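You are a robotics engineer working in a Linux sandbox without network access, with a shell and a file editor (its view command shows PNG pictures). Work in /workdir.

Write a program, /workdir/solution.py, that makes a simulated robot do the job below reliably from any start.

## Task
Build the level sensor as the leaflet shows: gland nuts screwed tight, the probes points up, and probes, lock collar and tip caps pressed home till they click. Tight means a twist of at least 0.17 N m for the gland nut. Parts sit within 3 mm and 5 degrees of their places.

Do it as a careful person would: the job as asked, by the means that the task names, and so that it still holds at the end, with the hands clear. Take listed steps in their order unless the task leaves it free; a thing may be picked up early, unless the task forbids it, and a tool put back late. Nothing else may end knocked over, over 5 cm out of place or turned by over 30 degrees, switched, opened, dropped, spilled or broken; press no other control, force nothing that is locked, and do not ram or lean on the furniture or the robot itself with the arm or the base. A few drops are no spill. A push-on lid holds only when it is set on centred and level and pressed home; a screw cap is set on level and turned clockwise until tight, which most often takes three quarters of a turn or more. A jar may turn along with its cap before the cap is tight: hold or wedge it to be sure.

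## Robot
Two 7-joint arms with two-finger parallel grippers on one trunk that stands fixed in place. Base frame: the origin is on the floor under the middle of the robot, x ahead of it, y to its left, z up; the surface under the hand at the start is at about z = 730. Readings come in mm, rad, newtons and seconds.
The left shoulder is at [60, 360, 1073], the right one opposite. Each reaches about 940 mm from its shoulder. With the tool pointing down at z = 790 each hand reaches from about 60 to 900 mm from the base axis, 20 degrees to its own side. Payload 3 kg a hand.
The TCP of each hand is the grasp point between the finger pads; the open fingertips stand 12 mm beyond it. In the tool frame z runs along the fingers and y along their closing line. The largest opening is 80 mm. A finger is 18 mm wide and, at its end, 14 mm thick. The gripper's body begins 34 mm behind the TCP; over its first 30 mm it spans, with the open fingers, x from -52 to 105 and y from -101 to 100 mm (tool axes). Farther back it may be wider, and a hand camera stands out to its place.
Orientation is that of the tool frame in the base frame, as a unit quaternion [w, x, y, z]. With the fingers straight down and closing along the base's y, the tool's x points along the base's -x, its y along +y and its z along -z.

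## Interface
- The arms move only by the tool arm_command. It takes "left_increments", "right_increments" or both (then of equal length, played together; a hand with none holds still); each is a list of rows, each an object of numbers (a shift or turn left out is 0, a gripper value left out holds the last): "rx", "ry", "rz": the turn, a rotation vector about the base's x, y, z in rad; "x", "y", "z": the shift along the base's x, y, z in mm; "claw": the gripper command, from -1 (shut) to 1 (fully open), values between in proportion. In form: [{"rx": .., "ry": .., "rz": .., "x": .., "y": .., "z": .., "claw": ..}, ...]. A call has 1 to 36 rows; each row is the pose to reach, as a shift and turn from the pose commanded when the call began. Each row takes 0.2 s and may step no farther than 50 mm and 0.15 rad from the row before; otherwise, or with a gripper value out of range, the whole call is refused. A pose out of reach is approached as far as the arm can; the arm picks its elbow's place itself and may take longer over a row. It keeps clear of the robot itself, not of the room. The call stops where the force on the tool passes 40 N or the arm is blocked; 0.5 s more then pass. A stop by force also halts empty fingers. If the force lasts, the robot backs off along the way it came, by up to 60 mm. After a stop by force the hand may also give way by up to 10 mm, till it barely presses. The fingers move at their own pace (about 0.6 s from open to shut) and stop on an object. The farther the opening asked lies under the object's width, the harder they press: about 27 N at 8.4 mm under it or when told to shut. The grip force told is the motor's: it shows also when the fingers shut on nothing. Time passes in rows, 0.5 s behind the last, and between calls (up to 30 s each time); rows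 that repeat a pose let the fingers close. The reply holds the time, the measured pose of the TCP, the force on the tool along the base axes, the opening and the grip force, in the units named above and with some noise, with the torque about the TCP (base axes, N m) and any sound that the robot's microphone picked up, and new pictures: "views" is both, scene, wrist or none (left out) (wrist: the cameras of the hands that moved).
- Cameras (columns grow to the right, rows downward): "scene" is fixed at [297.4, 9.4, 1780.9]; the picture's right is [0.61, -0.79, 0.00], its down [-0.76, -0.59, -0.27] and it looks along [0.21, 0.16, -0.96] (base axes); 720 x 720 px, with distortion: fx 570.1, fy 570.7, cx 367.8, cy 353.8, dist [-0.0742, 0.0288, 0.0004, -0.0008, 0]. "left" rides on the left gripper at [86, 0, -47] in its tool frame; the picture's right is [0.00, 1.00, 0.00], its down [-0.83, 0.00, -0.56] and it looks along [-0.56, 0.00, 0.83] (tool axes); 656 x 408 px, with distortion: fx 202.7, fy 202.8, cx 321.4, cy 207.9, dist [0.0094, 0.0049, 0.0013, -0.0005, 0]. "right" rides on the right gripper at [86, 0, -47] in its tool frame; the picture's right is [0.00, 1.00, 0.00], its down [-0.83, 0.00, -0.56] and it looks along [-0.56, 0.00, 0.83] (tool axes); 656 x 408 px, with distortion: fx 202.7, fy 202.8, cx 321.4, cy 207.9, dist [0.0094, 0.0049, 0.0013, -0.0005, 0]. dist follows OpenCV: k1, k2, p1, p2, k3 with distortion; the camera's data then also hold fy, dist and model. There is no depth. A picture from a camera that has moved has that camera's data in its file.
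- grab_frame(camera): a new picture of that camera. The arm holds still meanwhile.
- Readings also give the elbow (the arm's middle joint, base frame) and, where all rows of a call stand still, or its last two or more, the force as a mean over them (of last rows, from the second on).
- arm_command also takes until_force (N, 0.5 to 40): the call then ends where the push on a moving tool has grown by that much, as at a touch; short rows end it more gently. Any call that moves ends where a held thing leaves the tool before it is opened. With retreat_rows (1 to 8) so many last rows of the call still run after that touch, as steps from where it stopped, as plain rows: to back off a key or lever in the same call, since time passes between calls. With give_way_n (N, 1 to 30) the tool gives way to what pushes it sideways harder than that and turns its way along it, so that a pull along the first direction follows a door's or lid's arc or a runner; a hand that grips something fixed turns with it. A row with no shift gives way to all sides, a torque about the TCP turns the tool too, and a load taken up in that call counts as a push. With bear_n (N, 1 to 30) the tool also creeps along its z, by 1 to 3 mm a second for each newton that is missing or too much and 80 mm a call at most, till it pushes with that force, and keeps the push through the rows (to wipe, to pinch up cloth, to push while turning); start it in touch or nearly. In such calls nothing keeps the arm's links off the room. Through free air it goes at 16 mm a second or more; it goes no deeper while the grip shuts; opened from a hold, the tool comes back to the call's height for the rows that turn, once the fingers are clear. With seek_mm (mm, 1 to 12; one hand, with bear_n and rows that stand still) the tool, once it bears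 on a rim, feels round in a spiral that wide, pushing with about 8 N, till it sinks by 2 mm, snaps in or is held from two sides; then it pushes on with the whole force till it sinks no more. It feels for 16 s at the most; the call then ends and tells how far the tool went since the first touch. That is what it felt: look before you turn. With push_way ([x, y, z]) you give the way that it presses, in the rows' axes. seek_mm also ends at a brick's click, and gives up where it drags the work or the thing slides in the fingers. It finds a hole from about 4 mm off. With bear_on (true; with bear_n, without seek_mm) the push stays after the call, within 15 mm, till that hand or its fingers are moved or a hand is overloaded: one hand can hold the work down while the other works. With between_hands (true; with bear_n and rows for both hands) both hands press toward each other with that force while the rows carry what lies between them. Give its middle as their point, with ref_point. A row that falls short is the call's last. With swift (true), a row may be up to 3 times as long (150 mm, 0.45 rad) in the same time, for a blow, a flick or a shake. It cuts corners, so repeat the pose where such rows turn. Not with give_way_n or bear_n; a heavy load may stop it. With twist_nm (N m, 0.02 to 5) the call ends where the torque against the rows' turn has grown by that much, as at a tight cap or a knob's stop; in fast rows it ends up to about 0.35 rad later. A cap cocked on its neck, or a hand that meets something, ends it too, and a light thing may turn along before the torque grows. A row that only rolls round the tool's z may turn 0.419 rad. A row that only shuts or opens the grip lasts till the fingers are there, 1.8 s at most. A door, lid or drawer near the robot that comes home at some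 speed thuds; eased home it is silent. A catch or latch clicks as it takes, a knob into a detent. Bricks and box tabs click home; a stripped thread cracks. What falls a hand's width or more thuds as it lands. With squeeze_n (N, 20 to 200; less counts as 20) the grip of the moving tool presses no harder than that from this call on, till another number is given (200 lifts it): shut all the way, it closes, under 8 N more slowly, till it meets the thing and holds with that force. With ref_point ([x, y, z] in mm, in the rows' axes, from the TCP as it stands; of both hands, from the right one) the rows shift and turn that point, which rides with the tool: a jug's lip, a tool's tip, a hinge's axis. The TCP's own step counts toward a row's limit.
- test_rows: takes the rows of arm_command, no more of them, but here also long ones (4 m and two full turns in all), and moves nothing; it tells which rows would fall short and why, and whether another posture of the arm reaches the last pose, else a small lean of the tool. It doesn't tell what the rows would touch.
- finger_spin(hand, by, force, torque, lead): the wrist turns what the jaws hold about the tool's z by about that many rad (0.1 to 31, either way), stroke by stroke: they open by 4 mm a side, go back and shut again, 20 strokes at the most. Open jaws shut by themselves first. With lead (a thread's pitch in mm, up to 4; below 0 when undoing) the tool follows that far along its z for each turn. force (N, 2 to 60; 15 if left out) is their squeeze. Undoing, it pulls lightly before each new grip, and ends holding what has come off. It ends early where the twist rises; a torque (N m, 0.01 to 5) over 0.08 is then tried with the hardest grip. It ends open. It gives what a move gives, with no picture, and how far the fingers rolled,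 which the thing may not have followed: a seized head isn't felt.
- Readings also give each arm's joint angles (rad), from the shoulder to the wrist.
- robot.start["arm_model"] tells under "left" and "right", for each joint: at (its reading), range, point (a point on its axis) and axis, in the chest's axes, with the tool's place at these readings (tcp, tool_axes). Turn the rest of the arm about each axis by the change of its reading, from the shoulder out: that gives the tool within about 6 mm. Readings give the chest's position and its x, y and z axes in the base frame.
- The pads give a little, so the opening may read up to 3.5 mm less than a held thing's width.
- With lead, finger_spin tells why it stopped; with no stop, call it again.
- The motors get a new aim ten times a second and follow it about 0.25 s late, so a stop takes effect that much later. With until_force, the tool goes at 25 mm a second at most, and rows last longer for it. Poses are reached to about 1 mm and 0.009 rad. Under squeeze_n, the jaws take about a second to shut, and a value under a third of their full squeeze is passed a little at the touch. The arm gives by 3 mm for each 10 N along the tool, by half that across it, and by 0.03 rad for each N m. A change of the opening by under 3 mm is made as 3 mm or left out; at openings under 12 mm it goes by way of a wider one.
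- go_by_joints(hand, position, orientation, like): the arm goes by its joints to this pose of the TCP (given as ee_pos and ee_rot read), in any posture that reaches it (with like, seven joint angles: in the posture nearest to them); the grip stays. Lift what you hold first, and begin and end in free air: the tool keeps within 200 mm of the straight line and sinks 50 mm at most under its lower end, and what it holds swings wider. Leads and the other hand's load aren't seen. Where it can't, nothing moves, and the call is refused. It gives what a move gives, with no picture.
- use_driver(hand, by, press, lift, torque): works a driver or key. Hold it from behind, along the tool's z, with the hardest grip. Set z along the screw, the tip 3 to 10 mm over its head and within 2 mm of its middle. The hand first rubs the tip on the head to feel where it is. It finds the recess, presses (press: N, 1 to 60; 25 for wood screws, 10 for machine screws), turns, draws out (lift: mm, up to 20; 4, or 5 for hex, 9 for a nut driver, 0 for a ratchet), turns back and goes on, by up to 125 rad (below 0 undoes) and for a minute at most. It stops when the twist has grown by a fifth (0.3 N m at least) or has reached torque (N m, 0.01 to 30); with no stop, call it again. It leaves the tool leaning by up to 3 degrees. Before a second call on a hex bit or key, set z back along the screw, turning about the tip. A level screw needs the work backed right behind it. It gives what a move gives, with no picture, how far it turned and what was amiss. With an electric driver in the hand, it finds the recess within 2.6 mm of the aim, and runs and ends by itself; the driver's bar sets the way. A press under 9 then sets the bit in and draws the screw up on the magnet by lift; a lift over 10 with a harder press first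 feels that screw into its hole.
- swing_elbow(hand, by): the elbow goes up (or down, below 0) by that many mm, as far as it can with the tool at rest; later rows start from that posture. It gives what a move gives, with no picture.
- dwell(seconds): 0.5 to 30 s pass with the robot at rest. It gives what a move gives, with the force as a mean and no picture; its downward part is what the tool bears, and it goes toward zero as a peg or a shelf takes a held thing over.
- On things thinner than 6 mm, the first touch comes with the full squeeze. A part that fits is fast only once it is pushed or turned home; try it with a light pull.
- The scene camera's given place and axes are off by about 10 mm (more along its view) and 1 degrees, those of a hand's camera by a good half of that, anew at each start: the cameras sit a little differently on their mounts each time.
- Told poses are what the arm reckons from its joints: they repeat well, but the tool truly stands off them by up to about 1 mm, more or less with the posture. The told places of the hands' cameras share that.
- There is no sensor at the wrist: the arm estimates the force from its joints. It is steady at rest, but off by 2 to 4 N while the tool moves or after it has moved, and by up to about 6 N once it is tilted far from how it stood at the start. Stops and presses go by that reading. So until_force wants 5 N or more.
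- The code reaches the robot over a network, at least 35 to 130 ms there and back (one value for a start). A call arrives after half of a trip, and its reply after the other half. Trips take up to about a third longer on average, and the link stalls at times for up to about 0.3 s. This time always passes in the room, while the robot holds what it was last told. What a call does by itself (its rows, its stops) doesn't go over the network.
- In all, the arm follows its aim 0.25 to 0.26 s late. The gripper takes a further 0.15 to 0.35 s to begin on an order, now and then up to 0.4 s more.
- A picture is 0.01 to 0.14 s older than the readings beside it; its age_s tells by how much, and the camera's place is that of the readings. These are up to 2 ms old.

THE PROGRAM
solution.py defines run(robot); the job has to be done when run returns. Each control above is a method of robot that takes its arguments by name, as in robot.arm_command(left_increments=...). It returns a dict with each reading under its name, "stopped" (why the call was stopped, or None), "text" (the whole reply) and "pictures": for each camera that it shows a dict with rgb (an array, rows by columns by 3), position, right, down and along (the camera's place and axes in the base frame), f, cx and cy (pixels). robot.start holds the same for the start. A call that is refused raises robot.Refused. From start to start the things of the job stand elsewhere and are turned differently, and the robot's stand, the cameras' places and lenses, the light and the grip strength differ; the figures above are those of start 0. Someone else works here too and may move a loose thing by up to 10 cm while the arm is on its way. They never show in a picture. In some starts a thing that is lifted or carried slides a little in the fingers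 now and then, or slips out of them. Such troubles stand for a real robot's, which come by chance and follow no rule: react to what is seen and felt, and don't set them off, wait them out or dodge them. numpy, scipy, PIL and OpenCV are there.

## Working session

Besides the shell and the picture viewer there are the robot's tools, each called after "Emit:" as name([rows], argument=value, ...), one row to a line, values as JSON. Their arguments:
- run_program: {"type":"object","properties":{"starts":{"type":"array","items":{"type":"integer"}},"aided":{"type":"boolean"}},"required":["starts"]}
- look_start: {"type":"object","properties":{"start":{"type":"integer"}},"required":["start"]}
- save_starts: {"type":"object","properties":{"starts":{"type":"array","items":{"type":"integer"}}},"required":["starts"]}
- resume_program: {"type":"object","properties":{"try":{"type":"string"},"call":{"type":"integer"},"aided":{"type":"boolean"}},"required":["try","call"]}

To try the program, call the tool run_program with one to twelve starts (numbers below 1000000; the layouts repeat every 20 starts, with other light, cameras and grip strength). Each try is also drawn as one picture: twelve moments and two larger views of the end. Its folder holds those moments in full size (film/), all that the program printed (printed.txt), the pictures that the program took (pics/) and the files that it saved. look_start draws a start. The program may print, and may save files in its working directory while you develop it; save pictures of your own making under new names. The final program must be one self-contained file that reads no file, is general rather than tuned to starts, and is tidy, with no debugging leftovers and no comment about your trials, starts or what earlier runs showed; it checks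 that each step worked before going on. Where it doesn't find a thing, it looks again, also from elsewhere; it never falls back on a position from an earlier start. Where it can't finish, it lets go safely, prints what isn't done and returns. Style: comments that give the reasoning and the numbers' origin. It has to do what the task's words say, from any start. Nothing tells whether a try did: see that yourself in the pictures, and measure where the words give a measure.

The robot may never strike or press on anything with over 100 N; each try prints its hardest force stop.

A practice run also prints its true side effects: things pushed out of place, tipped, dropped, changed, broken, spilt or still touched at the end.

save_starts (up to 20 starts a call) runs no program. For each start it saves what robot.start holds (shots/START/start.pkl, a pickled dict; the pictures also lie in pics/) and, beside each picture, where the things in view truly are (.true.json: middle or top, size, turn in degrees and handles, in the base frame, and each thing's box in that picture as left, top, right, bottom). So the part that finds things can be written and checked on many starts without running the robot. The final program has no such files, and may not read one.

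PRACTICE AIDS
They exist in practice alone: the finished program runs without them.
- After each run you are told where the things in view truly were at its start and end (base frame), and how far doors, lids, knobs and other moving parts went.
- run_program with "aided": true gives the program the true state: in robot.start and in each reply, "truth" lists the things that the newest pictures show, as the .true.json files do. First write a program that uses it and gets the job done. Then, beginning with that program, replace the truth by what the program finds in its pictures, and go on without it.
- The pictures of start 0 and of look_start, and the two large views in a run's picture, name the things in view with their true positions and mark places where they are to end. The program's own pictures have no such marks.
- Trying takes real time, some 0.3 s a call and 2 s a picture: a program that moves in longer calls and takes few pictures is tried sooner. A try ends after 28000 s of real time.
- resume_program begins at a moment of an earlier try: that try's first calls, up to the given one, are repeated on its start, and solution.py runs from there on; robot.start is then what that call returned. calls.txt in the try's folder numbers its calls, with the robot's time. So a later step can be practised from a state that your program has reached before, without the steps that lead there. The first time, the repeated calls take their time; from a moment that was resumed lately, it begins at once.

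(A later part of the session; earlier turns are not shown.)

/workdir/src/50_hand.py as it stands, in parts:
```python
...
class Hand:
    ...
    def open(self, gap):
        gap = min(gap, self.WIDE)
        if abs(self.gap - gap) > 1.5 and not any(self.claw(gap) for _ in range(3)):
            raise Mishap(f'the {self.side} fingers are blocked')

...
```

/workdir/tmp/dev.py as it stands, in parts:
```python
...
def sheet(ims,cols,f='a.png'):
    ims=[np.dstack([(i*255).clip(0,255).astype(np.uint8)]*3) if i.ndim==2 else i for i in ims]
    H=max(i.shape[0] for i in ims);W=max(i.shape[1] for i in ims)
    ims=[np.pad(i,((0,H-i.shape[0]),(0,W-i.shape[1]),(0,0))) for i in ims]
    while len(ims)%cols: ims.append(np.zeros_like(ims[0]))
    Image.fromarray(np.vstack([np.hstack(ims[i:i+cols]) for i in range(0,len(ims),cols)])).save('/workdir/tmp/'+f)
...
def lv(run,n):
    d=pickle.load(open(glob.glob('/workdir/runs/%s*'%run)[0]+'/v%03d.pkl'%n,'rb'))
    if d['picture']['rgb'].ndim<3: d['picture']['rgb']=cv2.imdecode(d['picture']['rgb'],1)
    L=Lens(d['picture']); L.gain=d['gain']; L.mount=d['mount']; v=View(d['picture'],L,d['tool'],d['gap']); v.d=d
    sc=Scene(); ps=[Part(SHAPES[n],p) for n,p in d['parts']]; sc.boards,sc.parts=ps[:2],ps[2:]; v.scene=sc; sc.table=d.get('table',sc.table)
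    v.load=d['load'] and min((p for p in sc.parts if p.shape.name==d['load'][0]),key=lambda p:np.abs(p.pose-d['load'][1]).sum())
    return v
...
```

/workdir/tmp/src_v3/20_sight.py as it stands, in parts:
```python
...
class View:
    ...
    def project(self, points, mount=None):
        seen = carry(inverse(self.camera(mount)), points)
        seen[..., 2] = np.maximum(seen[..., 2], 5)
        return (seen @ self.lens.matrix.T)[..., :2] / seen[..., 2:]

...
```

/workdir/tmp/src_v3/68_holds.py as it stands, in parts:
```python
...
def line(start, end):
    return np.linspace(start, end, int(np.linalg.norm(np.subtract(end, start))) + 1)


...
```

```bash
cd /workdir && sed -n 271,520p src/70_job.py; cat tmp/devtail.py; cat tmp/dev.py; cat tmp/ed.py
```

```text
            if cost < np.inf and self.rooms[0].lift(home, gaps) <= may_fall:
                cramped = self.rooms[1].lift(home, gaps) > may_fall
                across = abs(np.cos(np.radians(stance.yaw - bearing(mouth[:, 0]))))   # the row hides itself lengthwise
                choices.append(Choice(cost + 12 * cramped + 6 * across, stance.raised(12), home))
        return choices

    def free_spots(self, part):
        """(cost, place, yaws of the hand) for putting a part aside."""
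        hand, plank, tabletop = self.hand, self.scene.boards[0], self.crew.tabletop
        if part.shape is PLATE and part.contains(self.scene.slots(plank)[1].middle, 10):
            # The probes keep the hand from the plate's middle. On the gasket's empty ribs it is clear of them.
            return [(0, self.scene.slots(plank)[0].foot, [hand.stance.yaw])]
        edge, things = tabletop.room([part])
        size = part.shape.size / 2
        cost = (np.maximum(size + 140 - things, 0) + 3 * np.maximum(size + 60 - edge, 0) + 1e4 * (edge < 35)
                + np.maximum(abs(tabletop.distance(hand.shoulder) - 530) - 150, 0)
                + 0.1 * tabletop.distance(part.middle))
        if hand in part.failed:   # let the other hand have a go
            cost += 0.5 * np.maximum(np.maximum(*[tabletop.distance(each.shoulder) for each in self.crew.hands]), 700)
        return [(1e4 - score, np.array([*place, TABLE]), range(0, 360, 30))
                for score, place, _ in tabletop.chart.peaks(lambda _: 1e4 - cost, [0], 60, 8)]

    def set_down(self):
        """Put the load on a free spot. A part that can only go in upright is put as upright as the hand
        can lean near the table; the others may also lie, and a probe has to."""
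        hand, part, shape = self.hand, self.hand.load, self.hand.load.shape
        tilts = [-90, 90] if shape is PROBE else [0, -90, 90] if shape.round and shape.height > 20 else [0]
        aims = [wrap(upright_lean(hand.grip) + tilt) for tilt in tilts] if abs(hand.grip[1, 2]) < 0.5 else [0]
        leans = {(lean, abs(lean - aim) + 0.2 * abs(lean)) for aim in aims for lean in np.clip(aim, -20, (50, 70))}
        room, choices = Clearance(self.scene, 3, [part], hand), []
        for (cost, spot, yaws), (lean, lean_cost) in itertools.product(self.free_spots(part), leans):
            for yaw in yaws:
                turned_so = Stance(np.zeros(3), yaw, lean).pose @ hand.grip
                points = carry(turned_so, shape.solids[0][0])
                stance = Stance(spot - (*points.mean(0)[:2], points[:, 2].min()), yaw, lean)
                lift = max(room.lift(stance, [hand.gap + 9], hand.load_points), 0)
                awkward = self.chance.uniform(0, 1 + 10 * part.detours)
                if shape.round and tilt_of(turned_so) > 45:   # it is best taken up again leaning in from its top
                    again = Stance(spot + turned_so[:3, 2] * shape.height / 3, bearing(turned_so[:, 2]), 48)
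                    awkward += min(hand.strain(again) + 100 * (room.lift(again.raised(25), [20]) > 0), 100)
                if lift < 14:
                    choices.append(Choice(cost + 3 * lean_cost + lift ** 2 / 4 + hand.strain(stance) + awkward,
                                          stance.raised(lift + STANDOFF), stance.raised(lift)))
        part.detours += 1
        hand.travel(choices)
        hand.lower(STANDOFF + 8, force=6, pace=3)
        hand.release()

    def site_head(self):
        """Stand the head between the boards where both hands reach it at full height, with room
        for them all round. Tells whether it stands so."""
        head, tabletop = self.work.head, self.crew.tabletop
        self.tidy_up(HEAD)
        if not self.hand.load:
            self.locate(HEAD)
        edge, things = tabletop.room([head])
        x, y = np.moveaxis(tabletop.chart.xy, 2, 0)
        far = np.maximum(*[tabletop.distance(hand.shoulder) for hand in self.crew.hands])
        between = (self.scene.boards[1].foot[1] < y) & (y < self.scene.boards[0].foot[1])

        def merit(yaw):
            to_edge, to_things = (tabletop.least_along(layer, yaw, 2 * PITCH) for layer in (edge, things))
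            shortfalls = ((far - 680, 1), (170 - to_things, 0.5), (88 - to_things, 5), (62 - to_edge, 5),
                          (420 - x, 1), (self.scene.table[0, 0] + 115 - x, 5))
            return (1e4 * between - 0.1 * far - 0.3 * abs(yaw)
                    - sum(weight * np.maximum(short, 0) for short, weight in shortfalls))

        score, place, yaw = tabletop.chart.peaks(merit, [0, -20, -40], 50)[0]
        if not self.hand.load:
            now = merit(wrap(bearing(head.pose[:, 0]), 180))[tabletop.distance(head.foot) < 8].max()
            if now > score - 15 and tilt_of(head.pose) < 4:
                head.pose, self.fresh = frame((*head.foot[:2], TABLE), bearing(head.pose[:, 0])), None
                head.pose = with_gland_ahead(head, self.inspect())
                return True
            self.fetch(head)
        hand = self.hand
        stances = [carrying(hand.grip, frame((*place, TABLE)), yaw + turn) for turn in (0, 180)]
        hand.travel([Choice(hand.strain(stance) + 0.1 * abs(hand.wound(stance).yaw - hand.stance.yaw),
                            stance.raised(12), stance) for stance in stances])
        hand.lower(22, force=7, pace=3)
        hand.release()
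        return False

    # -- Building ------------------------------------------------------------

    def build_in(self, seat):
        """One go at getting a part into its seat; tells whether it is home."""
        work, self.snaps = self.work, self.link.snaps
        self.tidy_up(seat.shape)
        if not self.hand.load:
            spare = self.spare(seat.shape)
            self.crew.turn_to(self.crew.hand_for(spare.middle) if spare and not self.goes else self.hand)
            views, part = self.inspect(), work.built.get(seat)
            if self.goes and (seat not in work.clicked or seat in work.doubted):   # a click is proof enough
                part = work.found_in(seat, views)
            part = part or self.locate(seat.shape)
            if not work.is_in(part, seat):
                work.fast.discard(seat)
            elif work.is_home(work.built.setdefault(seat, part), seat):
                part.pose = work.home(seat)
                return True
            if seat.fastening != 'screw' or seat not in work.built:
                self.fetch(part, seat)

        hand = self.hand
        if hand.load and not work.is_in(hand.load, seat):
            work.built.pop(seat, None)
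            self.rooms = [Clearance(self.scene, margin, [hand.load]) for margin in (1.5, 4)]
            choices = self.plan_puts(hand, seat, hand.grip)
            if not choices or hand.offers > 1 + (seat.shape is PROBE):
                hand.load.failed += [hand] * (hand.offers > 0)
                self.set_down()
                return False
            self.offer(seat, choices)
        self.fresh = None
        {'lay': self.lay, 'screw': self.screw, 'click': self.click}[seat.fastening](seat)
        return False

    def offer(self, seat, choices):
        """Bring the load to its seat and feel for the way in."""
        hand, part, work = self.hand, self.hand.load, self.work
        hand.offers, self.fresh = hand.offers + 1, None
        if not part.shape.round:   # a bar hides the work from the camera, so look from beside it
            choices = [each._replace(stance=each.stance.shifted(side * 80 * each.stance.pose[:3, 1] + 15 * UP))
                       for each in choices for side in (-1, 1)]
        choice = hand.travel(choices)
        view = hand.look()
        if self.regard(view) < 0.3 and part.shape is PROBE:
            hand.offers = PATIENCE
            raise Mishap('the probe hangs askew in the fingers')
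        if not work.track([view]) and abs(choice.then.lean) < 25 and hand.offers == 1:
            work.find_again(hand)

        mouth, yaw = work.mouth(seat), choice.then.yaw
        if not part.shape.round:
            yaw += wrap(bearing(mouth[:, 0]) - bearing(part.pose[:, 0]), 180)
        hover, depth = 10, min(0.25 * (seat.mouth - seat.foot), 8) + 1.5
        hand.move(carrying(hand.grip, mouth, yaw).raised(hover), pace=20)
        # A probe finds its hole from 1.2 mm off, the other parts from 1.8. Pads and
        # camera fix the foot better sideways than in the direction of the view.
        reach, doubt, tries = (1.2, (1.8, 0.9), 24) if part.shape is PROBE else (1.8, (1.5, 1.1), 9)
        target, misses = frame(mouth[:3, 3], yaw), []
        while len(misses) < tries:
            aim = carry(target, (*next_try(misses, reach, doubt), 0))
            hand.settle(lambda: aim + UP * hover - part.foot)
            misses.append(carry(inverse(target), part.foot)[:2])
            hand.lower(hover + depth + 2, force=6, pace=2)
            if part.foot[2] < aim[2] - depth + 1.5:
                return
            if part.foot[2] > aim[2] + 1:   # nothing is there to touch: the part has slid down in the fingers
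                hand.regrip(frame(UP * (aim[2] - part.foot[2])) @ part.pose)
            hover = HOVER
            hand.rise(aim[2] + hover + 1.5 - part.foot[2])
        self.withdraw(seat, 'did not go in')

    def withdraw(self, seat, reason):
        hand, part = self.hand, self.hand.load
        hand.rise(TABLE + seat.mouth + 15 - part.foot[2])
        if part.shape is CAP:
            hand.regrip(part.end_for_end().pose)   # its ends look much alike: it may be the closed one
        raise Mishap(f'the {seat} {reason}')

    def let_go(self, seat, pose):
        part = self.work.built[seat] = self.hand.load
        self.hand.release()
        part.pose = pose

    def lay(self, seat):
        """Let the part down as far as the hand can follow; it slides the rest."""
        hand = self.hand
        depth = hand.load.foot[2] - TABLE - seat.foot
        room = Clearance(self.scene, 1.5, [hand.load])
        hindered = room.lift(hand.stance.raised(-depth), [hand.gap, hand.gap + 9])
        hand.lower(depth - max(hindered, -1), force=9, pace=2)
        self.let_go(seat, self.work.home(seat))

    def click(self, seat):
        hand, part, work, idle = self.hand, self.hand.load, self.work, self.hand.push
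        home = TABLE + seat.foot
        stuck = hand.lower(part.foot[2] - home - 9, force=8) and part.foot[2] > home + 16
        for force in (18, 23, 28):   # the fits take at 10 to 20 N
            if self.link.snaps == self.snaps and not stuck:
                hand.lower(max(part.foot[2] - home, 0) + 8, force=max(force - hand.push + idle, 5), pace=1.5)
        if self.link.snaps == self.snaps and seat not in work.fast:
            self.withdraw(seat, 'did not click')
        work.doubted = [other for other in work.doubted if other != seat]
        work.fast.add(seat)
        # The arm is a spring of 0.3 mm a newton along the tool and half that across it. Take off the
        # push, all but what its reading may be off: a pull of 7 N would draw the probe.
        hand.rise((hand.push - idle - 4) * 0.15 * (1 + abs(hand.tool[2, 2])))
        self.let_go(seat, work.home(seat))

    def screw(self, seat):
        hand, work = self.hand, self.work
        if hand.load:
            hand.lower(hand.load.foot[2] - TABLE - seat.foot - 4.5, force=5, pace=1.5)
            self.let_go(seat, hand.load.pose)
        nut = work.built[seat]
        place = np.array([*work.mouth(seat)[:2, 3], nut.foot[2] + NUT.hold + PAD_MIDDLE])
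        if abs(hand.stance.lean) > 4 or np.linalg.norm(hand.stance.place - place) > 5:
            hand.travel([Choice(hand.strain(stance), stance, gap=NUT.width + 9)
                         for stance in (Stance(place, yaw) for yaw in range(0, 360, 30))])
        for _ in range(3):   # it takes some 27 rad, and one call makes 18
            hand.move(Stance(place, hand.stance.yaw), pace=5)
            hand.settle(lambda: place - hand.stance.place)
            # The thread's pitch is 1.5 mm. The torque asked leaves room over the 0.17 N m that count as tight.
            stopped = self.link.call('finger_spin', hand=hand.side, by=31, force=15, torque=0.25, lead=1.5)
            twist = re.search(r'about ([\d.]+) N m', str(stopped))
            if 'rose to the torque' in str(stopped) or twist and float(twist.group(1)) >= 0.2:
                work.fast.add(seat)
            place[2] = hand.stance.place[2]
            hand.open(NUT.width + 9)   # a spin that breaks off leaves the jaws shut
            hand.rise(STANDOFF)
            hand.unwind()
            if stopped or place[2] < TABLE + seat.foot + NUT.hold:
                break

    def build(self):
        if not (self.persist(self.take_stock) and self.persist(self.site_head)):
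            return
        for _ in range(2 * len(SEATS)):   # some may have to be pressed again
            seat = self.work.next_seat()
            if not seat:
                return
            self.work.done.discard(seat)
            if not self.persist(self.build_in, seat):
                return
            self.work.done.add(seat)

    def clear_hands(self):
        for hand in sorted(self.crew.hands, key=lambda hand: hand is not self.hand):
            try:
                if hand.load:
                    self.set_down()
                hand.park()
            except Mishap as mishap:
                print(f'Could not clear the {hand.side} hand: {mishap}.')

    def report(self):
        missing = [str(seat) for seat in SEATS if not (self.work and seat in self.work.done)]
        if self.work and self.work.loose:
            missing.append('a click fit that was heard to come loose')
        print('Not done: ' + '; '.join(missing) + '.' if missing else 'The level sensor is built.')


def run(robot):
    job = Job(robot)
    job.build()
    job.clear_hands()
    job.report()


# ======== DEV ========
import pickle as _pk, time as _tm, traceback as _tb, random as _rd
np.set_printoptions(suppress=True, precision=1, linewidth=200)
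_LOG = open('log.txt', 'w'); _ST = dict(n=0, pic=0, job=None, truth=[], drop=None, drops={})
def _log(*a):
    j = _ST['job']
    print('%6.1f #%d' % (j.link.reading['time_s'] if j else 0, _ST['n']), *a, file=_LOG, flush=True)
def _P(p): return '%s %s t%.0f' % (p.shape.name, p.middle, tilt_of(p.pose))
def _T(p):
    key = p.shape.name.split()[-1]
    c = [t for t in _ST['truth'] if key in t['name']]
    if not c: return ''
    t = min(c, key=lambda t: np.linalg.norm(p.middle - t['centre']))
    return 'err %s truetilt %s' % (p.middle - t['centre'], t['tilt'])
class _Robot:
    def __init__(s, r): s._r = r; s.start = r.start; s.Refused = r.Refused
    def __getattr__(s, name):
        def f(**k):
            _ST['n'] += 1
            j = _ST['job']; h = k.get('hand') or ('left' if 'left_increments' in k else 'right')
            if name == 'arm_command' and _ST['drop'] is not None and j.hand.load and 'until_force' not in k:
                rows = k[h + '_increments']
                if not any('claw' in r for r in rows):
                    if _ST['drop'] < len(rows):
                        i = _ST['drop']; rows = rows[:i] + [dict(r, claw=min((j.hand.gap + 8) / 40 - 1, 1)) for r in (rows + rows[-1:] * 3)[i:i + 3]]
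                        getattr(s._r, name)(**{h + '_increments': rows[:36]}); _ST['n'] += 1; _ST['drop'] = None
                        r = dict(getattr(s._r, name)(**{h + '_increments': [{'claw': -1.}]}), stopped='INJECTED: the held thing left the tool')
                        _log('    INJECTED DROP', j.hand.load.shape.name, r[h + '_ee_pos']); return r
                    _ST['drop'] -= len(rows)
            r = getattr(s._r, name)(**k)
            if name == 'grab_frame': _ST['truth'] = r.get('truth') or []
            elif name == 'test_rows':
                if 'fall short' in r['text']: _log('   test:', r['text'][:170])
            elif r['stopped'] or r.get('heard') or name in ('finger_spin', 'swing_elbow'):
                _log('   ', name, np.round(k.get('until_force', 0)), r[h + '_ee_pos'], r[h + '_ft_force'], r[h + '_finger_gap'], str(r['stopped']).replace('the force on the tool changed by as much as was asked', 'TOUCH#').split('#')[0][:150], r.get('heard', ''), r.get('fingers rolled', ''))
            return r
        return f
def _wrap(cls, name, after=None, before=None):
    old = getattr(cls, name)
    def new(self, *a, **k):
        if before: before(self, *a, **k)
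        try: r = old(self, *a, **k)
        except Mishap as m:
            if not getattr(m, 'told', 0): m.told = 1; _log('MISHAP in', name, m)
            raise
        if after: after(self, r, *a, **k)
        return r
    setattr(cls, name, new)
def _look(self):
    r = self.link.robot.grab_frame(camera=self.side); p = r['pictures'][self.side]; _ST['pic'] += 1
    j = _ST['job']
    _pk.dump(dict(picture=dict(p, rgb=cv2.imencode('.png', p['rgb'])[1]), tool=self.tool, gap=self.gap, side=self.side, gain=self.lens.gain, mount=self.lens.mount, truth=r.get('truth'), table=j.scene.table,
                  parts=[(q.shape.name, q.pose) for q in j.scene.boards + j.scene.parts], load=self.load and (self.load.shape.name, self.load.pose)), open('v%03d.pkl' % _ST['pic'], 'wb'))
    s = self.stance; _log('  look v%03d' % _ST['pic'], self.side, s.place, '%.0f %.0f' % (s.yaw, s.lean), 'q', np.array(self.link.reading[self.side + '_joint angles']))
    return View(p, self.lens, self.tool, self.gap)
Hand.look = _look
_wrap(Crew, 'survey', lambda s, r: _log('SURVEY', [h.lens.mount for h in s.hands], s.scene.table.ravel(), *['\n     ' + _P(p) for p in s.scene.parts if p.shape.small or p.shape in (HEAD, LEAFLET)], 'astray', len(s.scene.astray)))
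_wrap(Job, 'build_in', lambda s, r, seat: r and _log('DONE', seat), lambda s, seat: _log('==', seat, 'go', s.goes, 'DOUBTED' * (seat in s.work.doubted)))
_wrap(Job, 'site_head', None, lambda s: _log('== site', s.goes))
_wrap(Scene, 'best', lambda s, r, *a, **k: _log('  best %.2f' % r.score, _P(r.part), _T(r.part)))
_wrap(Work, 'track', lambda s, r, v: _log('  track', r, s.head.foot, '%.1f' % bearing(s.head.pose[:, 0])))
_wrap(Work, 'found_in', lambda s, r, seat, v: _log('  found_in', r and (carry(inverse(s.head.pose), r.foot) - (seat.stud * PITCH, 0, seat.foot), 't%.1f' % tilt_of(r.pose), _T(r)), 'clicks', s.link.snaps, s.link.pops))
def _after_take(s, r, p, w):
    _log('  take', _P(p), s.side, 'gap', s.gap, 'stance', s.stance.place, '%.0f %.0f %.0f' % s.stance[1:], 'grip', s.grip[:3, 3], 'up %.0f' % upright_lean(s.grip))
    key = p.shape.name.split()[-1]; n = _ST['drops'].get(key, 0)
    _ST['drop'] = None
    if p not in _ST['job'].work.built.values() and n < _MOST and _ST['rd'].random() < _DROP.get(key, _DROP.get('*', 0)):
        _ST['drop'] = _ST['rd'].randrange(1, 26); _ST['drops'][key] = n + 1
_wrap(Hand, 'take', _after_take)
def _before_regard(s, v): _ST['grip'] = s.hand.grip; _ST['fits'] = []
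def _after_regard(s, r, v):
    f = _ST.pop('fits'); n = (len(f) - 1) // 3
    _log('  regard steady %.2f z %.2f free %.2f' % (f[0].score, max([x.score for x in f[1:1 + min(n, 9)]] + [0]), max([x.score for x in f[1 + min(n, 9):]] + [0])), 'dfoot', s.hand.grip[:3, 3] - _ST['grip'][:3, 3], 'dlean %.1f' % (upright_lean(s.hand.grip) - upright_lean(_ST['grip'])), _T(s.hand.load))
_wrap(Job, 'regard', _after_regard, _before_regard)
_bie = by_its_ends
def by_its_ends(p, *a):
    r = _bie(p, *a); _log('  ends %.2f' % r.score, _P(r.part), _T(r.part), 'flip' * int(r.part.axis @ p.axis < 0)); return r
def _after_fit(s, r, part, views, *a, **k):
    if 'fits' in _ST: _ST['fits'].append(r)
    else:
        who = [f.name for f in _tb.extract_stack(limit=4)[:2]]
        if who[1] in ('pick', 'track', 'find_leaflet', 'find_point'): _log('    fit(%s) %.2f' % (who[1], r.score), part.shape.name, 'd', r.part.middle - part.middle, 'axis %.0f' % bearing(r.part.axis) if who[1] == 'find_point' else '')
_wrap(Scene, 'fit', _after_fit)
for _c, _ns in ((Job, ('pick', 'offer', 'set_down', 'lay', 'click', 'screw', 'make_room', 'shove')), (Crew, ('search',)), (Work, ('find_again',))):
    for _n in _ns: _wrap(_c, _n, None, (lambda n: lambda s, *a, **k: _log(' ', n, *[_P(x) for x in a if isinstance(x, Part)], k or ''))(_n))
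_wrap(Job, 'plan_grips', lambda s, r, hand, part, *a: _log('  plan', hand.side, part.shape.name, len(r), '%.0f' % least(r)))
_wrap(Hand, 'untangle', None, lambda s: _log('  UNTANGLE', s.side))
_wrap(Hand, 'follow', lambda s, r, *a, **k: r or _log('  FELL SHORT', s.stance.place, a[-1].place))
_wrap(Hand, 'release', lambda s, r: _log('  release', s.stance.place, '%.0f %.0f' % s.stance[1:3]))
_init = Job.__init__
def _new_init(s, r): _init(s, r); _ST['job'] = s
Job.__init__ = _new_init
_SH = [HEAD, GASKET, PLATE, SPACER, NUT, PROBE, COLLAR, CAP, LEAFLET, ROD_BOARD, SLEEVE_BOARD, *SLEEVES.values()]
_CL = [Part, Scene, Tabletop, Chart, Seat]
def _ids(j): return _SH + _CL + j.crew.hands
def _save(s, seat):
    if s.goes or seat in s.work.doubted: return
    ids = _ids(s)
    class PK(_pk.Pickler):
        def persistent_id(_, o):
            for i, x in enumerate(ids):
                if o is x: return i
    w = {k: v for k, v in s.work.__dict__.items() if k not in ('link', 'scene')}
    PK(open('state%02d.pkl' % _ALL.index(seat), 'wb')).dump(dict(scene=s.scene.__dict__, work=w, top={k: v for k, v in s.crew.tabletop.__dict__.items() if k in ('bare', 'corners')}, sounds=(s.link.snaps, s.link.pops), side=s.hand.side,
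        hands=[(h.lens.gain, h.lens.mount, h.easy_joints) for h in s.crew.hands], t=s.link.reading['time_s'], n=_ST['n']))
    _log('STATE', _ALL.index(seat))
_wrap(Job, 'build_in', None, _save)
_ALL = SEATS[:]
def _restore(robot, f):
    robot.start = dict(robot.start, pictures={h: robot.grab_frame(camera=h)['pictures'][h] for h in ('left', 'right')})
    def stock(s):
        ids = _ids(s)
        class UP_(_pk.Unpickler):
            def persistent_load(_, i): return ids[i]
        st = UP_(open(f, 'rb')).load()
        s.scene.__dict__.update(st['scene']); s.work = Work(s.link, s.scene, None); s.work.__dict__.update(st['work']); s.link.snaps, s.link.pops = st['sounds']
        s.crew.tabletop = t = Tabletop.__new__(Tabletop); t.__dict__.update(st['top']); t.scene, t.chart = s.scene, Chart((600, 250), 800, 5); t.cells = np.dstack([t.chart.xy, np.zeros(t.chart.xy.shape[:2])])
        for h, (g, m, q) in zip(s.crew.hands, st['hands']): h.lens.gain, h.lens.mount, h.easy_joints, h.margin = g, m, q, 12.
        s.crew.hand = s.crew.hands[st['side'] == 'right']
        return True
    Job.take_stock, Job.site_head = stock, lambda s: True
_run = run
def run(robot):
    global SEATS
    _ST['rd'] = _rd.Random(int(abs(robot.start['pictures']['scene']['rgb'].astype(float).sum())) + _SEED)
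    robot = _Robot(robot)
    if _STATE: _restore(robot, _STATE)
    SEATS = SEATS[:_LIMIT]
    try: _run(robot)
    except Exception:
        _log(_tb.format_exc()); raise
    _log('END')
import glob,json,pickle,sys,time
from PIL import Image
import os
for _f in sorted(glob.glob('/workdir/src/*.py')): exec(compile(open(_f).read(),_f,'exec'))
np.set_printoptions(suppress=True,precision=2,linewidth=170)
DIRS=sorted(glob.glob('/workdir/runs/011_*'))
def toolof(r,h):
    q=r[h+'_ee_rot']; return pose_of(r[h+'_ee_pos'],Rotation.from_quat([*q[1:],q[0]]).as_matrix())
def load(f,lens,h):
    d=pickle.load(open(f,'rb')); return View(d[0],lens,toolof(d[1],h),d[1][h+'_finger_gap'])
def lensof(f): return Lens(pickle.load(open(f,'rb'))[0])
def draw(v,pieces,size=400,pad=10,img=None,box=None):
    allp=np.vstack(pieces);lo=np.maximum(allp.min(0)-pad,0).astype(int);hi=np.minimum(allp.max(0)+pad,[655,407]).astype(int)
    if box is not None: lo,hi=np.array(box[:2]),np.array(box[2:])
    if (hi<=lo+2).any(): return np.zeros((10,10,3),np.uint8)
    sc=size/max(hi-lo); src=v.rgb if img is None else img
    if src.ndim==2: src=np.dstack([src*255.]*3)
    im=cv2.resize(src[lo[1]:hi[1],lo[0]:hi[0]].astype(np.float32),None,fx=sc,fy=sc,interpolation=cv2.INTER_CUBIC).clip(0,255).astype(np.uint8)
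    for p in pieces:
        h=cv2.convexHull((((np.clip(p,-2000,2000)-lo+.5)*sc-.5)*16).astype(np.int32));cv2.polylines(im,[h],True,(255,0,255),1,cv2.LINE_AA,4)
    return np.ascontiguousarray(im[::-1,::-1])
def label(im,t): cv2.putText(im,str(t),(2,11),0,.4,(0,255,255),1); return im
def sheet(ims,cols,f='a.png'):
    ims=[np.dstack([(i*255).clip(0,255).astype(np.uint8)]*3) if i.ndim==2 else i for i in ims]
    H=max(i.shape[0] for i in ims);W=max(i.shape[1] for i in ims)
    ims=[np.pad(i,((0,H-i.shape[0]),(0,W-i.shape[1]),(0,0))) for i in ims]
    while len(ims)%cols: ims.append(np.zeros_like(ims[0]))
    Image.fromarray(np.vstack([np.hstack(ims[i:i+cols]) for i in range(0,len(ims),cols)])).save('/workdir/tmp/'+f)
def truth(d,n): return [t for t in json.load(open(d+'/truth.json')) if n in t['name']]
SHAPES={s.name:s for s in (HEAD,GASKET,PLATE,SPACER,NUT,PROBE,COLLAR,CAP,LEAFLET,ROD_BOARD,SLEEVE_BOARD,*SLEEVES.values())}
def lv(run,n):
    d=pickle.load(open(glob.glob('/workdir/runs/%s*'%run)[0]+'/v%03d.pkl'%n,'rb'))
    if d['picture']['rgb'].ndim<3: d['picture']['rgb']=cv2.imdecode(d['picture']['rgb'],1)
    L=Lens(d['picture']); L.gain=d['gain']; L.mount=d['mount']; v=View(d['picture'],L,d['tool'],d['gap']); v.d=d
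    sc=Scene(); ps=[Part(SHAPES[n],p) for n,p in d['parts']]; sc.boards,sc.parts=ps[:2],ps[2:]; v.scene=sc; sc.table=d.get('table',sc.table)
    v.load=d['load'] and min((p for p in sc.parts if p.shape.name==d['load'][0]),key=lambda p:np.abs(p.pose-d['load'][1]).sum())
    return v
def ov(v,parts,size=400,pad=12,img=None,box=None):
    return draw(v,[v.project(carry(p.pose,pts)) for p in parts for pts,_ in p.outlines_from(v)],size,pad,img,box)
def raw(v,parts,size=400,pad=12,img=None):
    allp=np.vstack([v.project(s) for p in parts for s in p.solids]);lo=np.maximum(allp.min(0)-pad,0).astype(int);hi=np.minimum(allp.max(0)+pad,[655,407]).astype(int)
    return draw(v,[np.array([[-99,-99],[-98,-99],[-99,-98.]])],size,pad,img,(*lo,*hi))
def named(v,n): return [p for p in v.scene.parts if n in p.shape.name]
def tru(v,n): return [t for t in v.d['truth'] if n in t['name']]
class FakeRobot:
    class Refused(Exception): pass
    def __init__(s): s.start=pickle.load(open('/workdir/shots/0/start.pkl','rb'))
    def test_rows(s,**k): return {'text':''}
def fakejob(v):
    j=Job(FakeRobot()); j.scene.boards,j.scene.parts=v.scene.boards,v.scene.parts; j.work=Work(j.link,j.scene,named(v,'head')[0]); j.crew.hand=j.crew.hands[v.d['side']=='right']
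    for h in j.crew.hands: h.margin=12
    j.scene.table=v.d.get('table',np.array([[250.,-400],[1100,850]]))
    for seat in SEATS:
        try: hm=j.work.home(seat)
        except Exception: break
        for p in j.scene.parts:
            if p.shape is seat.shape and np.linalg.norm(p.foot-hm[:3,3])<6: j.work.built[seat]=p
    j.rooms=[Clearance(j.scene,m) for m in (1.5,4)]; return j
def setpose(j,h,tool,gap=None):
    j.link.reading=dict(j.link.reading); q=Rotation.from_matrix(tool[:3,:3]).as_quat()
    j.link.reading[h.side+'_ee_pos']=tool[:3,3]; j.link.reading[h.side+'_ee_rot']=[q[3],*q[:3]]
    if gap is not None: j.link.reading[h.side+'_finger_gap']=gap
AM=pickle.load(open('/workdir/shots/0/start.pkl','rb'))['arm_model']
def fk(side,q):
    m=AM[side]; T=np.eye(4); pts=[]; axs=[]
    for a,p,ax,qq in zip(m['at'],m['point'],m['axis'],q):
        p=np.array(p); ax=np.array(ax); pts.append(carry(T,p)+(0,0,1073)); axs.append(T[:3,:3]@ax)
        R=Rotation.from_rotvec(ax*(qq-a)).as_matrix(); T=T@pose_of(p-R@p,R)
    return np.array(pts),np.array(axs),carry(T,m['tcp'])+(0,0,1073)
def withtop(j,run):
    f=sorted(glob.glob(glob.glob('/workdir/runs/%s*'%run)[0]+'/state*.pkl'))[-1]
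    class U(pickle.Unpickler):
        def persistent_load(_,i): return ([HEAD, GASKET, PLATE, SPACER, NUT, PROBE, COLLAR, CAP, LEAFLET, ROD_BOARD, SLEEVE_BOARD, *SLEEVES.values(),Part, Scene, Tabletop, Chart, Seat]+j.crew.hands)[i]
    st=U(open(f,'rb')).load()
    j.crew.tabletop=t=Tabletop.__new__(Tabletop); t.__dict__.update(st['top']); t.scene,t.chart=j.scene,Chart((600,250),800,5); t.cells=np.dstack([t.chart.xy,np.zeros(t.chart.xy.shape[:2])])
    return j
def sub(p,old,new,n=1):
    s=open(p).read(); assert s.count(old)>=1,(p,old); open(p,'w').write(s.replace(old,new) if n==0 else s.replace(old,new,n))
def between(p,a,b,new):
    s=open(p).read(); i=s.index(a); j=s.index(b,i); open(p,'w').write(s[:i]+new+s[j:])
G,I,T,S,H,V,J=['/workdir/src/%s.py'%n for n in ('10_geometry','20_sight','30_things','40_scene','50_hand','60_survey','70_job')]
D='/workdir/tmp/devtail.py'
W,K='/workdir/src/65_work.py','/workdir/src/68_holds.py'
```

```bash
cd /workdir && ls runs | tail -14; L=$(ls -d runs/024_start74)/log.txt; grep -v 'test:' $L | grep -n 'INJECTED DROP' ; grep -v 'test:' $L | tail -150 | cut -c1-170 | head -110
```

```text
023_start70
023_start77
024_start71
024_start72
024_start73
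024_start74
024_start75
024_start76
024_start78
024_start79
024_start81
024_start83
024_start90
024_start97
291: 967.3 #517     INJECTED DROP yellow sleeve [625.2, -13.3, 907.2]
480:1399.8 #841     INJECTED DROP tip cap [647.2, -380.0, 777.9]
1858.5 #1178     swing_elbow 0 [636.4, 474.1, 794.7] [-0.6, 0.4, 0.7] 79.8 None  
1859.8 #1179   look v238 left [636.4 474.1 794.7] 90 0 q [ 0.2  0.6 -0.4  2.   0.4  0.6  1.1]
1864.1 #1183   look v239 left [660.6 454.6 777.4] 15 0 q [-0.   0.7 -0.1  2.   0.1  0.5  0. ]
1868.1 #1187   look v240 left [648.4 426.9 794.8] -60 0 q [-0.3  0.6  0.2  2.  -0.2  0.5 -1. ]
1868.1 #1187   best 0.29 tip cap [634.6 448.2 744.8] t90 err [ 160.6  312.2 -215.2] truetilt 0
1870.4 #1190   look v241 left [499.4 428.  891.5] -60 0 q [-0.4  0.   0.2  2.6 -0.   0.5 -1.2]
1873.5 #1193   look v242 left [510.3 456.1 890.2] 15 0 q [-0.3  0.1  0.1  2.5 -0.   0.5  0.1]
1876.7 #1196   look v243 left [486.9 474.9 891.5] 90 -0 q [-0.3  0.   0.1  2.6 -0.   0.5  1.3]
1884.2 #1199   look v244 left [469.8 431.8 890.7] -135 0 q [-0.2 -0.   0.   2.7  0.   0.5 -2.5]
1884.2 #1199   best 0.07 tip cap [316.7 308.3 741. ] t0 err [-157.3  172.3 -219. ] truetilt 0
1884.2 #1199   best 0.03 tip cap [317.4 357.2 741. ] t0 err [-156.6  221.2 -219. ] truetilt 0
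1884.2 #1199   best 0.19 tip cap [391.5 346.7 735.8] t90 err [ -82.5  210.7 -224.2] truetilt 0
1884.2 #1199   best 0.13 tip cap [339.9 340.6 741. ] t0 err [-134.1  204.6 -219. ] truetilt 0
1884.2 #1199   best 0.14 tip cap [340.5 341.4 741. ] t0 err [-133.5  205.4 -219. ] truetilt 0
1888.8 #1202   look v245 left [707.9 674.5 890.8] -135 -0 q [-0.5  0.7 -0.   1.5  0.   1.  -2.8]
1893.1 #1205   look v246 left [739.7 670.1 891.5] -60 -0 q [-0.3  0.8 -0.2  1.3  0.2  1.  -1.6]
1899.8 #1208   look v247 left [726.3 717.4 891.2] 90 -0 q [-0.1  1.  -0.6  1.2  0.6  1.1  0.8]
1902.5 #1211   look v248 left [665.9 657.1 890.4] 30 -0 q [-0.   0.7 -0.5  1.7  0.4  0.9 -0.2]
1902.5 #1211   best 0.17 tip cap [554.6 799.6 735.8] t90 err [  80.6  663.6 -224.2] truetilt 0
1902.5 #1211   best 0.33 tip cap [705.  629.9 735.8] t90 err [ 231.   493.9 -224.2] truetilt 0
1902.5 #1211   best 0.28 tip cap [757.4 669.7 735.8] t90 err [ 283.4  533.7 -224.2] truetilt 0
1902.5 #1211   best 0.12 tip cap [770.7 800.5 735.8] t90 err [ 296.7  664.5 -224.2] truetilt 0
1902.5 #1211   best 0.35 tip cap [738.5 668.8 735.8] t90 err [ 264.5  532.8 -224.2] truetilt 0
1907.2 #1214   look v249 left [486.8 717.  891.1] 90 0 q [ 0.1  0.4 -0.8  2.2  0.5  0.7  0.5]
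1913.3 #1217   look v250 left [504.5 674.8 891.2] -45 -0 q [-0.   0.3 -0.6  2.2  0.3  0.7 -1.6]
1917.4 #1220   look v251 left [474.3 670.4 891. ] -120 0 q [-0.1  0.2 -0.6  2.3  0.2  0.6 -2.9]
1922.8 #1223   look v252 left [426.7 656.9 890.9] 30 0 q [ 0.4  0.2 -1.   2.5  0.3  0.6 -0.4]
1922.8 #1223   best 0.13 tip cap [415.3 799.7 735.8] t90 err [ -58.7  663.7 -224.2] truetilt 0
1922.8 #1223   best 0.17 tip cap [492.3 799.9 735.8] t90 err [  18.3  663.9 -224.2] truetilt 0
1922.8 #1223   best 0.12 tip cap [510.2 800.  735.8] t90 err [  36.2  664.  -224.2] truetilt 0
1922.8 #1223   best 0.12 tip cap [567.1 799.9 735.8] t90 err [  93.1  663.9 -224.2] truetilt 0
1922.8 #1223   best 0.12 tip cap [443.8 799.8 735.8] t90 err [ -30.2  663.8 -224.2] truetilt 0
1922.8 #1223 MISHAP in build_in a tip cap is nowhere to be seen
1922.8 #1223 == tip cap in the middle go 14 
1930.1 #1227   look v253 left [ 542.3  148.8 1026.5] 30 -0 q [ 0.7 -0.  -0.3  2.2 -0.   0.9  0.9]
1933.3 #1230   look v254 left [ 538.   119.7 1026.3] -45 -0 q [ 0.7  0.  -0.3  2.2  0.   1.  -0.3]
1933.3 #1230   track True [520.4 137.  730. ] 180.0
1933.3 #1230   found_in None clicks 5 0
1933.3 #1230   search tip cap [ 648.8 -377.1  767.9] t90 {'everywhere': True}
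1935.8 #1233   look v255 left [ 375.3  376.5 1109.6] 0 -0 q [ 0.4 -0.8 -0.4  2.7 -0.3  1.3  0.2]
1937.9 #1236   look v256 right [ 374.3 -172.8 1109.8] 0 -0 q [ 0.2 -0.6  0.3  2.5  0.2  1.2  0.4]
1940.2 #1239     swing_elbow 0 [330.2, 559.4, 1099.8] [-0.5, 0.9, -0.4] 79.8 None  
1945.0 #1242   look v257 right [ 649.5 -420.7  890.7] -0 0 q [-0.1  0.4  0.   2.1 -0.   0.7 -0.1]
1948.1 #1245   look v258 right [ 630.5 -396.1  891.9] 75 -0 q [-0.3  0.3  0.2  2.1 -0.1  0.7 -1.3]
1951.3 #1248   look v259 right [ 602.3 -408.1  890. ] 150 0 q [-0.5  0.3  0.4  2.2 -0.2  0.6 -2.6]
1958.8 #1251   look v260 right [ 630.1 -443.9  891.6] -75 -0 q [ 0.   0.3 -0.2  2.1  0.1  0.7  1.1]
1958.8 #1251   best 0.75 tip cap [ 590.3 -434.1  735.8] t90 err [ 0.3 -0.1 -0.2] truetilt 88
1958.8 #1251   best 0.15 tip cap [ 714.  -579.8  741. ] t0 err [ 124.  -145.8    5. ] truetilt 88
1958.8 #1251   best 0.29 tip cap [ 493.7 -283.5  735.8] t90 err [21.7 90.5 -0.2] truetilt 90
1958.8 #1251   best 0.29 tip cap [ 723.4 -276.9  729.9] t91 err [133.4 157.1  -6.1] truetilt 88
1958.8 #1251   best 0.22 tip cap [ 594.2 -284.1  735.8] t90 err [  4.2 149.9  -0.2] truetilt 88
1962.3 #1254   look v261 right [ 746.8 -377.2  890.9] -75 -0 q [ 0.1  0.6 -0.1  1.6  0.1  0.9  1.2]
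1967.3 #1257   look v262 right [ 763.8 -347.6  891.1] 15 0 q [-0.1  0.7  0.2  1.6 -0.1  0.9 -0.2]
1971.8 #1260   look v263 right [ 740.6 -327.9  891.6] 90 -0 q [-0.3  0.7  0.4  1.7 -0.3  0.9 -1.3]
1974.9 #1263   look v264 right [ 715.1 -347.   890.6] 165 0 q [-0.6  0.7  0.7  1.8 -0.5  0.9 -2.5]
1974.9 #1263   best 0.63 tip cap [ 590.  -434.2  735.8] t90 err [-0.  -0.2 -0.2] truetilt 88
1974.9 #1263   best 0.20 tip cap [ 889.8 -454.4  735.8] t90 err [299.8 -20.4  -0.2] truetilt 88
1974.9 #1263   best 0.14 tip cap [ 901.2 -465.9  735.8] t90 err [311.2 -31.9  -0.2] truetilt 88
1974.9 #1263   best 0.20 tip cap [ 840.8 -444.6  753.6] t34 err [250.8 -10.6  17.6] truetilt 88
1974.9 #1263   best 0.22 tip cap [ 908.5 -447.3  745.8] t11 err [318.5 -13.3   9.8] truetilt 88
1978.8 #1266   look v265 right [ 475.9 -346.8  891. ] 165 -0 q [-1.  -0.1  1.   2.7  0.1  0.5 -3. ]
1981.9 #1269   look v266 right [ 500.1 -327.7  891.2] 90 0 q [-1.   0.   1.   2.6 -0.1  0.5 -1.4]
1985.0 #1272   look v267 right [ 524.3 -347.2  890.9] 15 -0 q [-0.9  0.1  0.9  2.5 -0.2  0.6 -0.1]
1988.1 #1275   look v268 right [ 512.4 -375.3  891.1] -60 -0 q [-0.8  0.1  0.7  2.6 -0.1  0.5  1.1]
1988.1 #1275   best 0.74 tip cap [ 590.4 -433.8  735.8] t90 err [ 0.4  0.2 -0.2] truetilt 88
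1988.1 #1275   best 0.14 tip cap [ 341.6 -253.3  741. ] t0 err [-130.4  120.7    5. ] truetilt 90
1988.1 #1275   best 0.08 tip cap [ 330.2 -319.7  735.8] t90 err [-141.8   54.3   -0.2] truetilt 90
1988.1 #1275   best 0.14 tip cap [ 341.7 -253.4  741. ] t0 err [-130.3  120.6    5. ] truetilt 90
1988.1 #1275   best 0.11 tip cap [ 610.3 -520.7  735.8] t90 err [ 20.3 -86.7  -0.2] truetilt 88
1992.8 #1278   look v269 right [ 752.2 -132.3  890.2] -60 -0 q [-0.1  0.9  0.6  1.4 -0.5  1.   1.6]
1995.9 #1281   look v270 right [ 763.9 -104.   891.5] 15 0 q [-0.1  1.   0.8  1.2 -0.7  1.2  0.4]
1999.0 #1284   look v271 right [740.8 -86.3 891.4] 90 0 q [-0.2  1.1  1.   1.3 -0.9  1.2 -0.8]
2002.1 #1287     swing_elbow 0 [716.0, -103.6, 891.3] [-0.7, -1.9, 0.2] 79.8 None  
2004.0 #1288   look v272 right [ 716.  -103.6  891.3] 165 -0 q [ 0.1  0.7  0.3  1.5 -0.2  0.9 -2.4]
2004.0 #1288   best 0.11 tip cap [ 692.9 -253.   750. ] t0 err [102.9 181.   14. ] truetilt 88
2004.0 #1288   best 0.12 tip cap [ 692.7 -194.   750. ] t0 err [102.7 240.   14. ] truetilt 88
2004.0 #1288   best 0.10 tip cap [ 691.  -136.7  750. ] t0 err [101.  297.3  14. ] truetilt 88
2004.0 #1288   best 0.10 tip cap [ 740.3 -232.4  735.8] t90 err [150.3 201.6  -0.2] truetilt 88
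2004.0 #1288   best 0.10 tip cap [ 740.3 -154.5  735.8] t90 err [150.3 279.5  -0.2] truetilt 88
2008.3 #1291   look v273 right [ 475.2 -105.5  890. ] 165 -0 q [ 0.1  0.1  0.4  2.4 -0.1  0.6 -2.3]
2011.4 #1294   look v274 right [500.4 -85.3 891. ] 90 0 q [ 0.3  0.2  0.3  2.3 -0.1  0.6 -0.9]
2014.5 #1297   look v275 right [ 523.7 -104.   891.3] 15 0 q [ 0.4  0.2  0.1  2.3 -0.   0.6  0.3]
2017.6 #1300   look v276 right [ 512.5 -132.7  890.9] -60 -0 q [ 0.5  0.2 -0.   2.4  0.   0.6  1.5]
2017.6 #1300   best 0.02 tip cap [ 336.7 -134.5  735.8] t90 err [-135.3  239.5   -0.2] truetilt 90
2017.6 #1300   best 0.07 tip cap [327.9 -87.5 741. ] t0 err [-144.1  286.5    5. ] truetilt 90
2017.6 #1300   best 0.15 tip cap [391.2 -88.1 735.8] t90 err [-80.8 285.9  -0.2] truetilt 90
2017.6 #1300   best 0.00 tip cap [334.9 -44.8 741. ] t0 err [-139.1 -180.8 -219. ] truetilt 0
2017.6 #1300   best 0.14 tip cap [ 391.1 -101.7  735.8] t90 err [-80.9 272.3  -0.2] truetilt 90
2022.1 #1303     swing_elbow 0 [329.9, -379.5, 1100.4] [1.0, -2.3, 1.8] 79.8 None  
2027.8 #1306   look v277 left [764.5 131.6 891. ] 0 0 q [ 0.2  0.8  0.2  1.3 -0.1  1.   0.4]
2031.0 #1309   look v278 left [747.1 107.7 891.5] -75 0 q [ 0.1  0.8  0.4  1.4 -0.3  1.  -0.8]
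2034.1 #1312   look v279 left [718.5 119.1 891.1] -150 0 q [-0.1  0.8  0.6  1.5 -0.5  1.  -2. ]
2041.6 #1315   look v280 left [746.3 155.2 890.9] 75 -0 q [ 0.3  0.7 -0.1  1.5  0.   0.9  1.6]
2041.6 #1315   best 0.22 tip cap [581.2 -24.3 735.8] t77 err [ 107.2 -160.3 -224.2] truetilt 0
2041.6 #1315   best 0.21 tip cap [723.6 -23.4 735.8] t90 err [ 249.6 -159.4 -224.2] truetilt 0
2041.6 #1315   best 0.19 tip cap [677.6 -23.4 735.8] t90 err [ 203.6 -159.4 -224.2] truetilt 0
2041.6 #1315   best 0.19 tip cap [607.7 -24.5 735.8] t68 err [ 133.7 -160.5 -224.2] truetilt 0
2041.6 #1315   best 0.16 tip cap [692.3 -23.4 735.8] t90 err [ 218.3 -159.4 -224.2] truetilt 0
2047.5 #1319   look v281 left [506.5 156.2 986.2] 75 0 q [ 0.4 -0.1 -0.   2.4  0.   0.8  1.7]
2059.1 #1325   look v282 left [560.9  96.9 985.7] -210 0 q [ 0.3  0.2  0.1  2.1 -0.   0.9 -3.2]
2064.3 #1330   look v283 left [482.  113.8 953.1] -135 -0 q [ 0.4  0.   0.2  2.4  0.   0.7 -1.8]
2069.9 #1335   look v284 left [489.5 149.  954.1] -60 0 q [ 0.3 -0.   0.2  2.4  0.   0.7 -0.6]
2069.9 #1335   best 0.12 tip cap [335.6 127.5 735.8] t90 err [-138.4   -8.5 -224.2] truetilt 0
2069.9 #1335   best 0.01 tip cap [329.1 -30.5 735.8] t90 err [-144.9 -166.5 -224.2] truetilt 0
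2069.9 #1335   best 0.18 tip cap [390.6  53.2 735.8] t90 err [ -83.4  -82.8 -224.2] truetilt 0
2069.9 #1335   best 0.01 tip cap [332.1  -1.7 735.8] t90 err [-141.9 -137.7 -224.2] truetilt 0
2069.9 #1335   best 0.07 tip cap [365.7 119.3 735.8] t90 err [-108.3  -16.7 -224.2] truetilt 0
2078.2 #1340   look v285 left [752.7 351.5 890.8] -60 0 q [ 0.1  0.6 -0.1  1.6  0.1  0.9 -1.1]
2081.3 #1343   look v286 left [764.3 381.5 890.6] 15 -0 q [ 0.2  0.7 -0.3  1.5  0.2  0.9  0.1]
2084.4 #1346   look v287 left [739.7 399.1 891. ] 90 0 q [ 0.4  0.7 -0.6  1.7  0.4  0.9  1.3]
```

```bash
cd /workdir && for d in runs/02[0134]_start*; do echo -n "$d "; grep SURVEY $d/log.txt | tail -1 | sed 's/.*)\] //' ; done; cat > tmp/t90.py <<'E'
exec(open('/workdir/tmp/dev.py').read())
v=lv('024_start74',257); v2=lv('024_start74',256); v3=lv('024_start74',1); v4=lv('024_start74',2)
print(v.scene.table)
def tb(v,t):
    (a,b),(c,d)=t
    pts=np.vstack([line((a,b,730),(c,b,730)),line((a,b,730),(a,d,730)),line((a,d,730),(c,d,730))])[::5]
    im=np.ascontiguousarray(v.rgb.clip(0,255).astype(np.uint8))
    for p in v.project(pts):
        if 0<p[0]<656 and 0<p[1]<408: cv2.circle(im,(int(p[0]),int(p[1])),1,(255,0,255),-1)
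    return im[::-1,::-1]
sheet([tb(x,v.scene.table) for x in (v,v2,v3,v4)],2)
E
python tmp/t90.py
```

```text
runs/020_start26 [ 255. -440. 1045.  790.] 
runs/020_start28 [ 455. -340. 1240.  890.] 
runs/020_start30 [ 305. -340. 1085.  885.] 
runs/020_start32 [ 305. -290. 1090.  940.] 
runs/020_start35 [ 410. -445. 1195.  785.] 
runs/020_start36 [ 410. -390. 1195.  835.] 
runs/020_start41 [ 410. -290. 1195.  940.] 
runs/020_start42 [ 355. -340. 1145.  890.] 
runs/020_start43 [ 355. -440. 1140.  785.] 
runs/020_start44 [ 360. -495. 1145.  735.] 
runs/020_start45 [ 405. -340. 1190.  885.] 
runs/020_start47 [ 255. -340. 1040.  890.] 
runs/021_start28 [ 455. -340. 1240.  890.] 
runs/021_start40 [ 360. -290. 1150.  940.] 
runs/021_start44 [ 360. -490. 1145.  735.] 
runs/021_start46 [ 255. -440. 1045.  790.] 
runs/021_start49 [ 305. -340. 1090.  890.] 
runs/021_start51 [ 355. -390. 1140.  840.] 
runs/021_start53 [ 255. -390. 1045.  840.] 
runs/021_start54 [ 405. -440. 1195.  795.] 
runs/021_start56 [ 405. -390. 1195.  835.] 
runs/021_start57 [ 410. -345. 1195.  885.] 
runs/021_start58 [ 410. -395. 1200.  835.] 
runs/021_start59 [ 355. -290. 1140.  935.] 
runs/023_start60 [ 355. -290. 1145.  940.] 
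runs/023_start61 [ 405. -290. 1185.  940.] 
runs/023_start62 [ 355. -345. 1145.  890.] 
runs/023_start63 [ 360. -440. 1150.  790.] 
runs/023_start64 [ 355. -490. 1140.  740.] 
runs/023_start65 [ 405. -345. 1190.  885.] 
runs/023_start66 [ 260. -440. 1045.  790.] 
runs/023_start67 [ 255. -340. 1045.  890.] 
runs/023_start68 [ 455. -340. 1240.  890.] 
runs/023_start69 [ 310. -340. 1090.  890.] 
runs/023_start70 [ 305. -340. 1090.  890.] 
runs/023_start77 [ 405. -340. 1190.  885.] 
runs/024_start71 [ 355. -390. 1140.  835.] 
runs/024_start72 [ 305. -290. 1090.  940.] 
runs/024_start73 [ 255. -390. 1045.  840.] 
runs/024_start74 [ 405. -440. 1190.  790.] 
runs/024_start75 [ 405. -440. 1190.  785.] 
runs/024_start76 [ 410. -390. 1195.  840.] 
runs/024_start78 [ 405. -390. 1190.  840.] 
runs/024_start79 [ 360. -295. 1150.  940.] 
runs/024_start81 [ 405. -295. 1190.  935.] 
runs/024_start83 [ 355. -440. 1140.  785.] 
runs/024_start90 [ 305. -340. 1090.  890.] 
runs/024_start97 [ 405. -340. 1195.  890.] 
[[ 405. -440.]
 [1190.  790.]]
```

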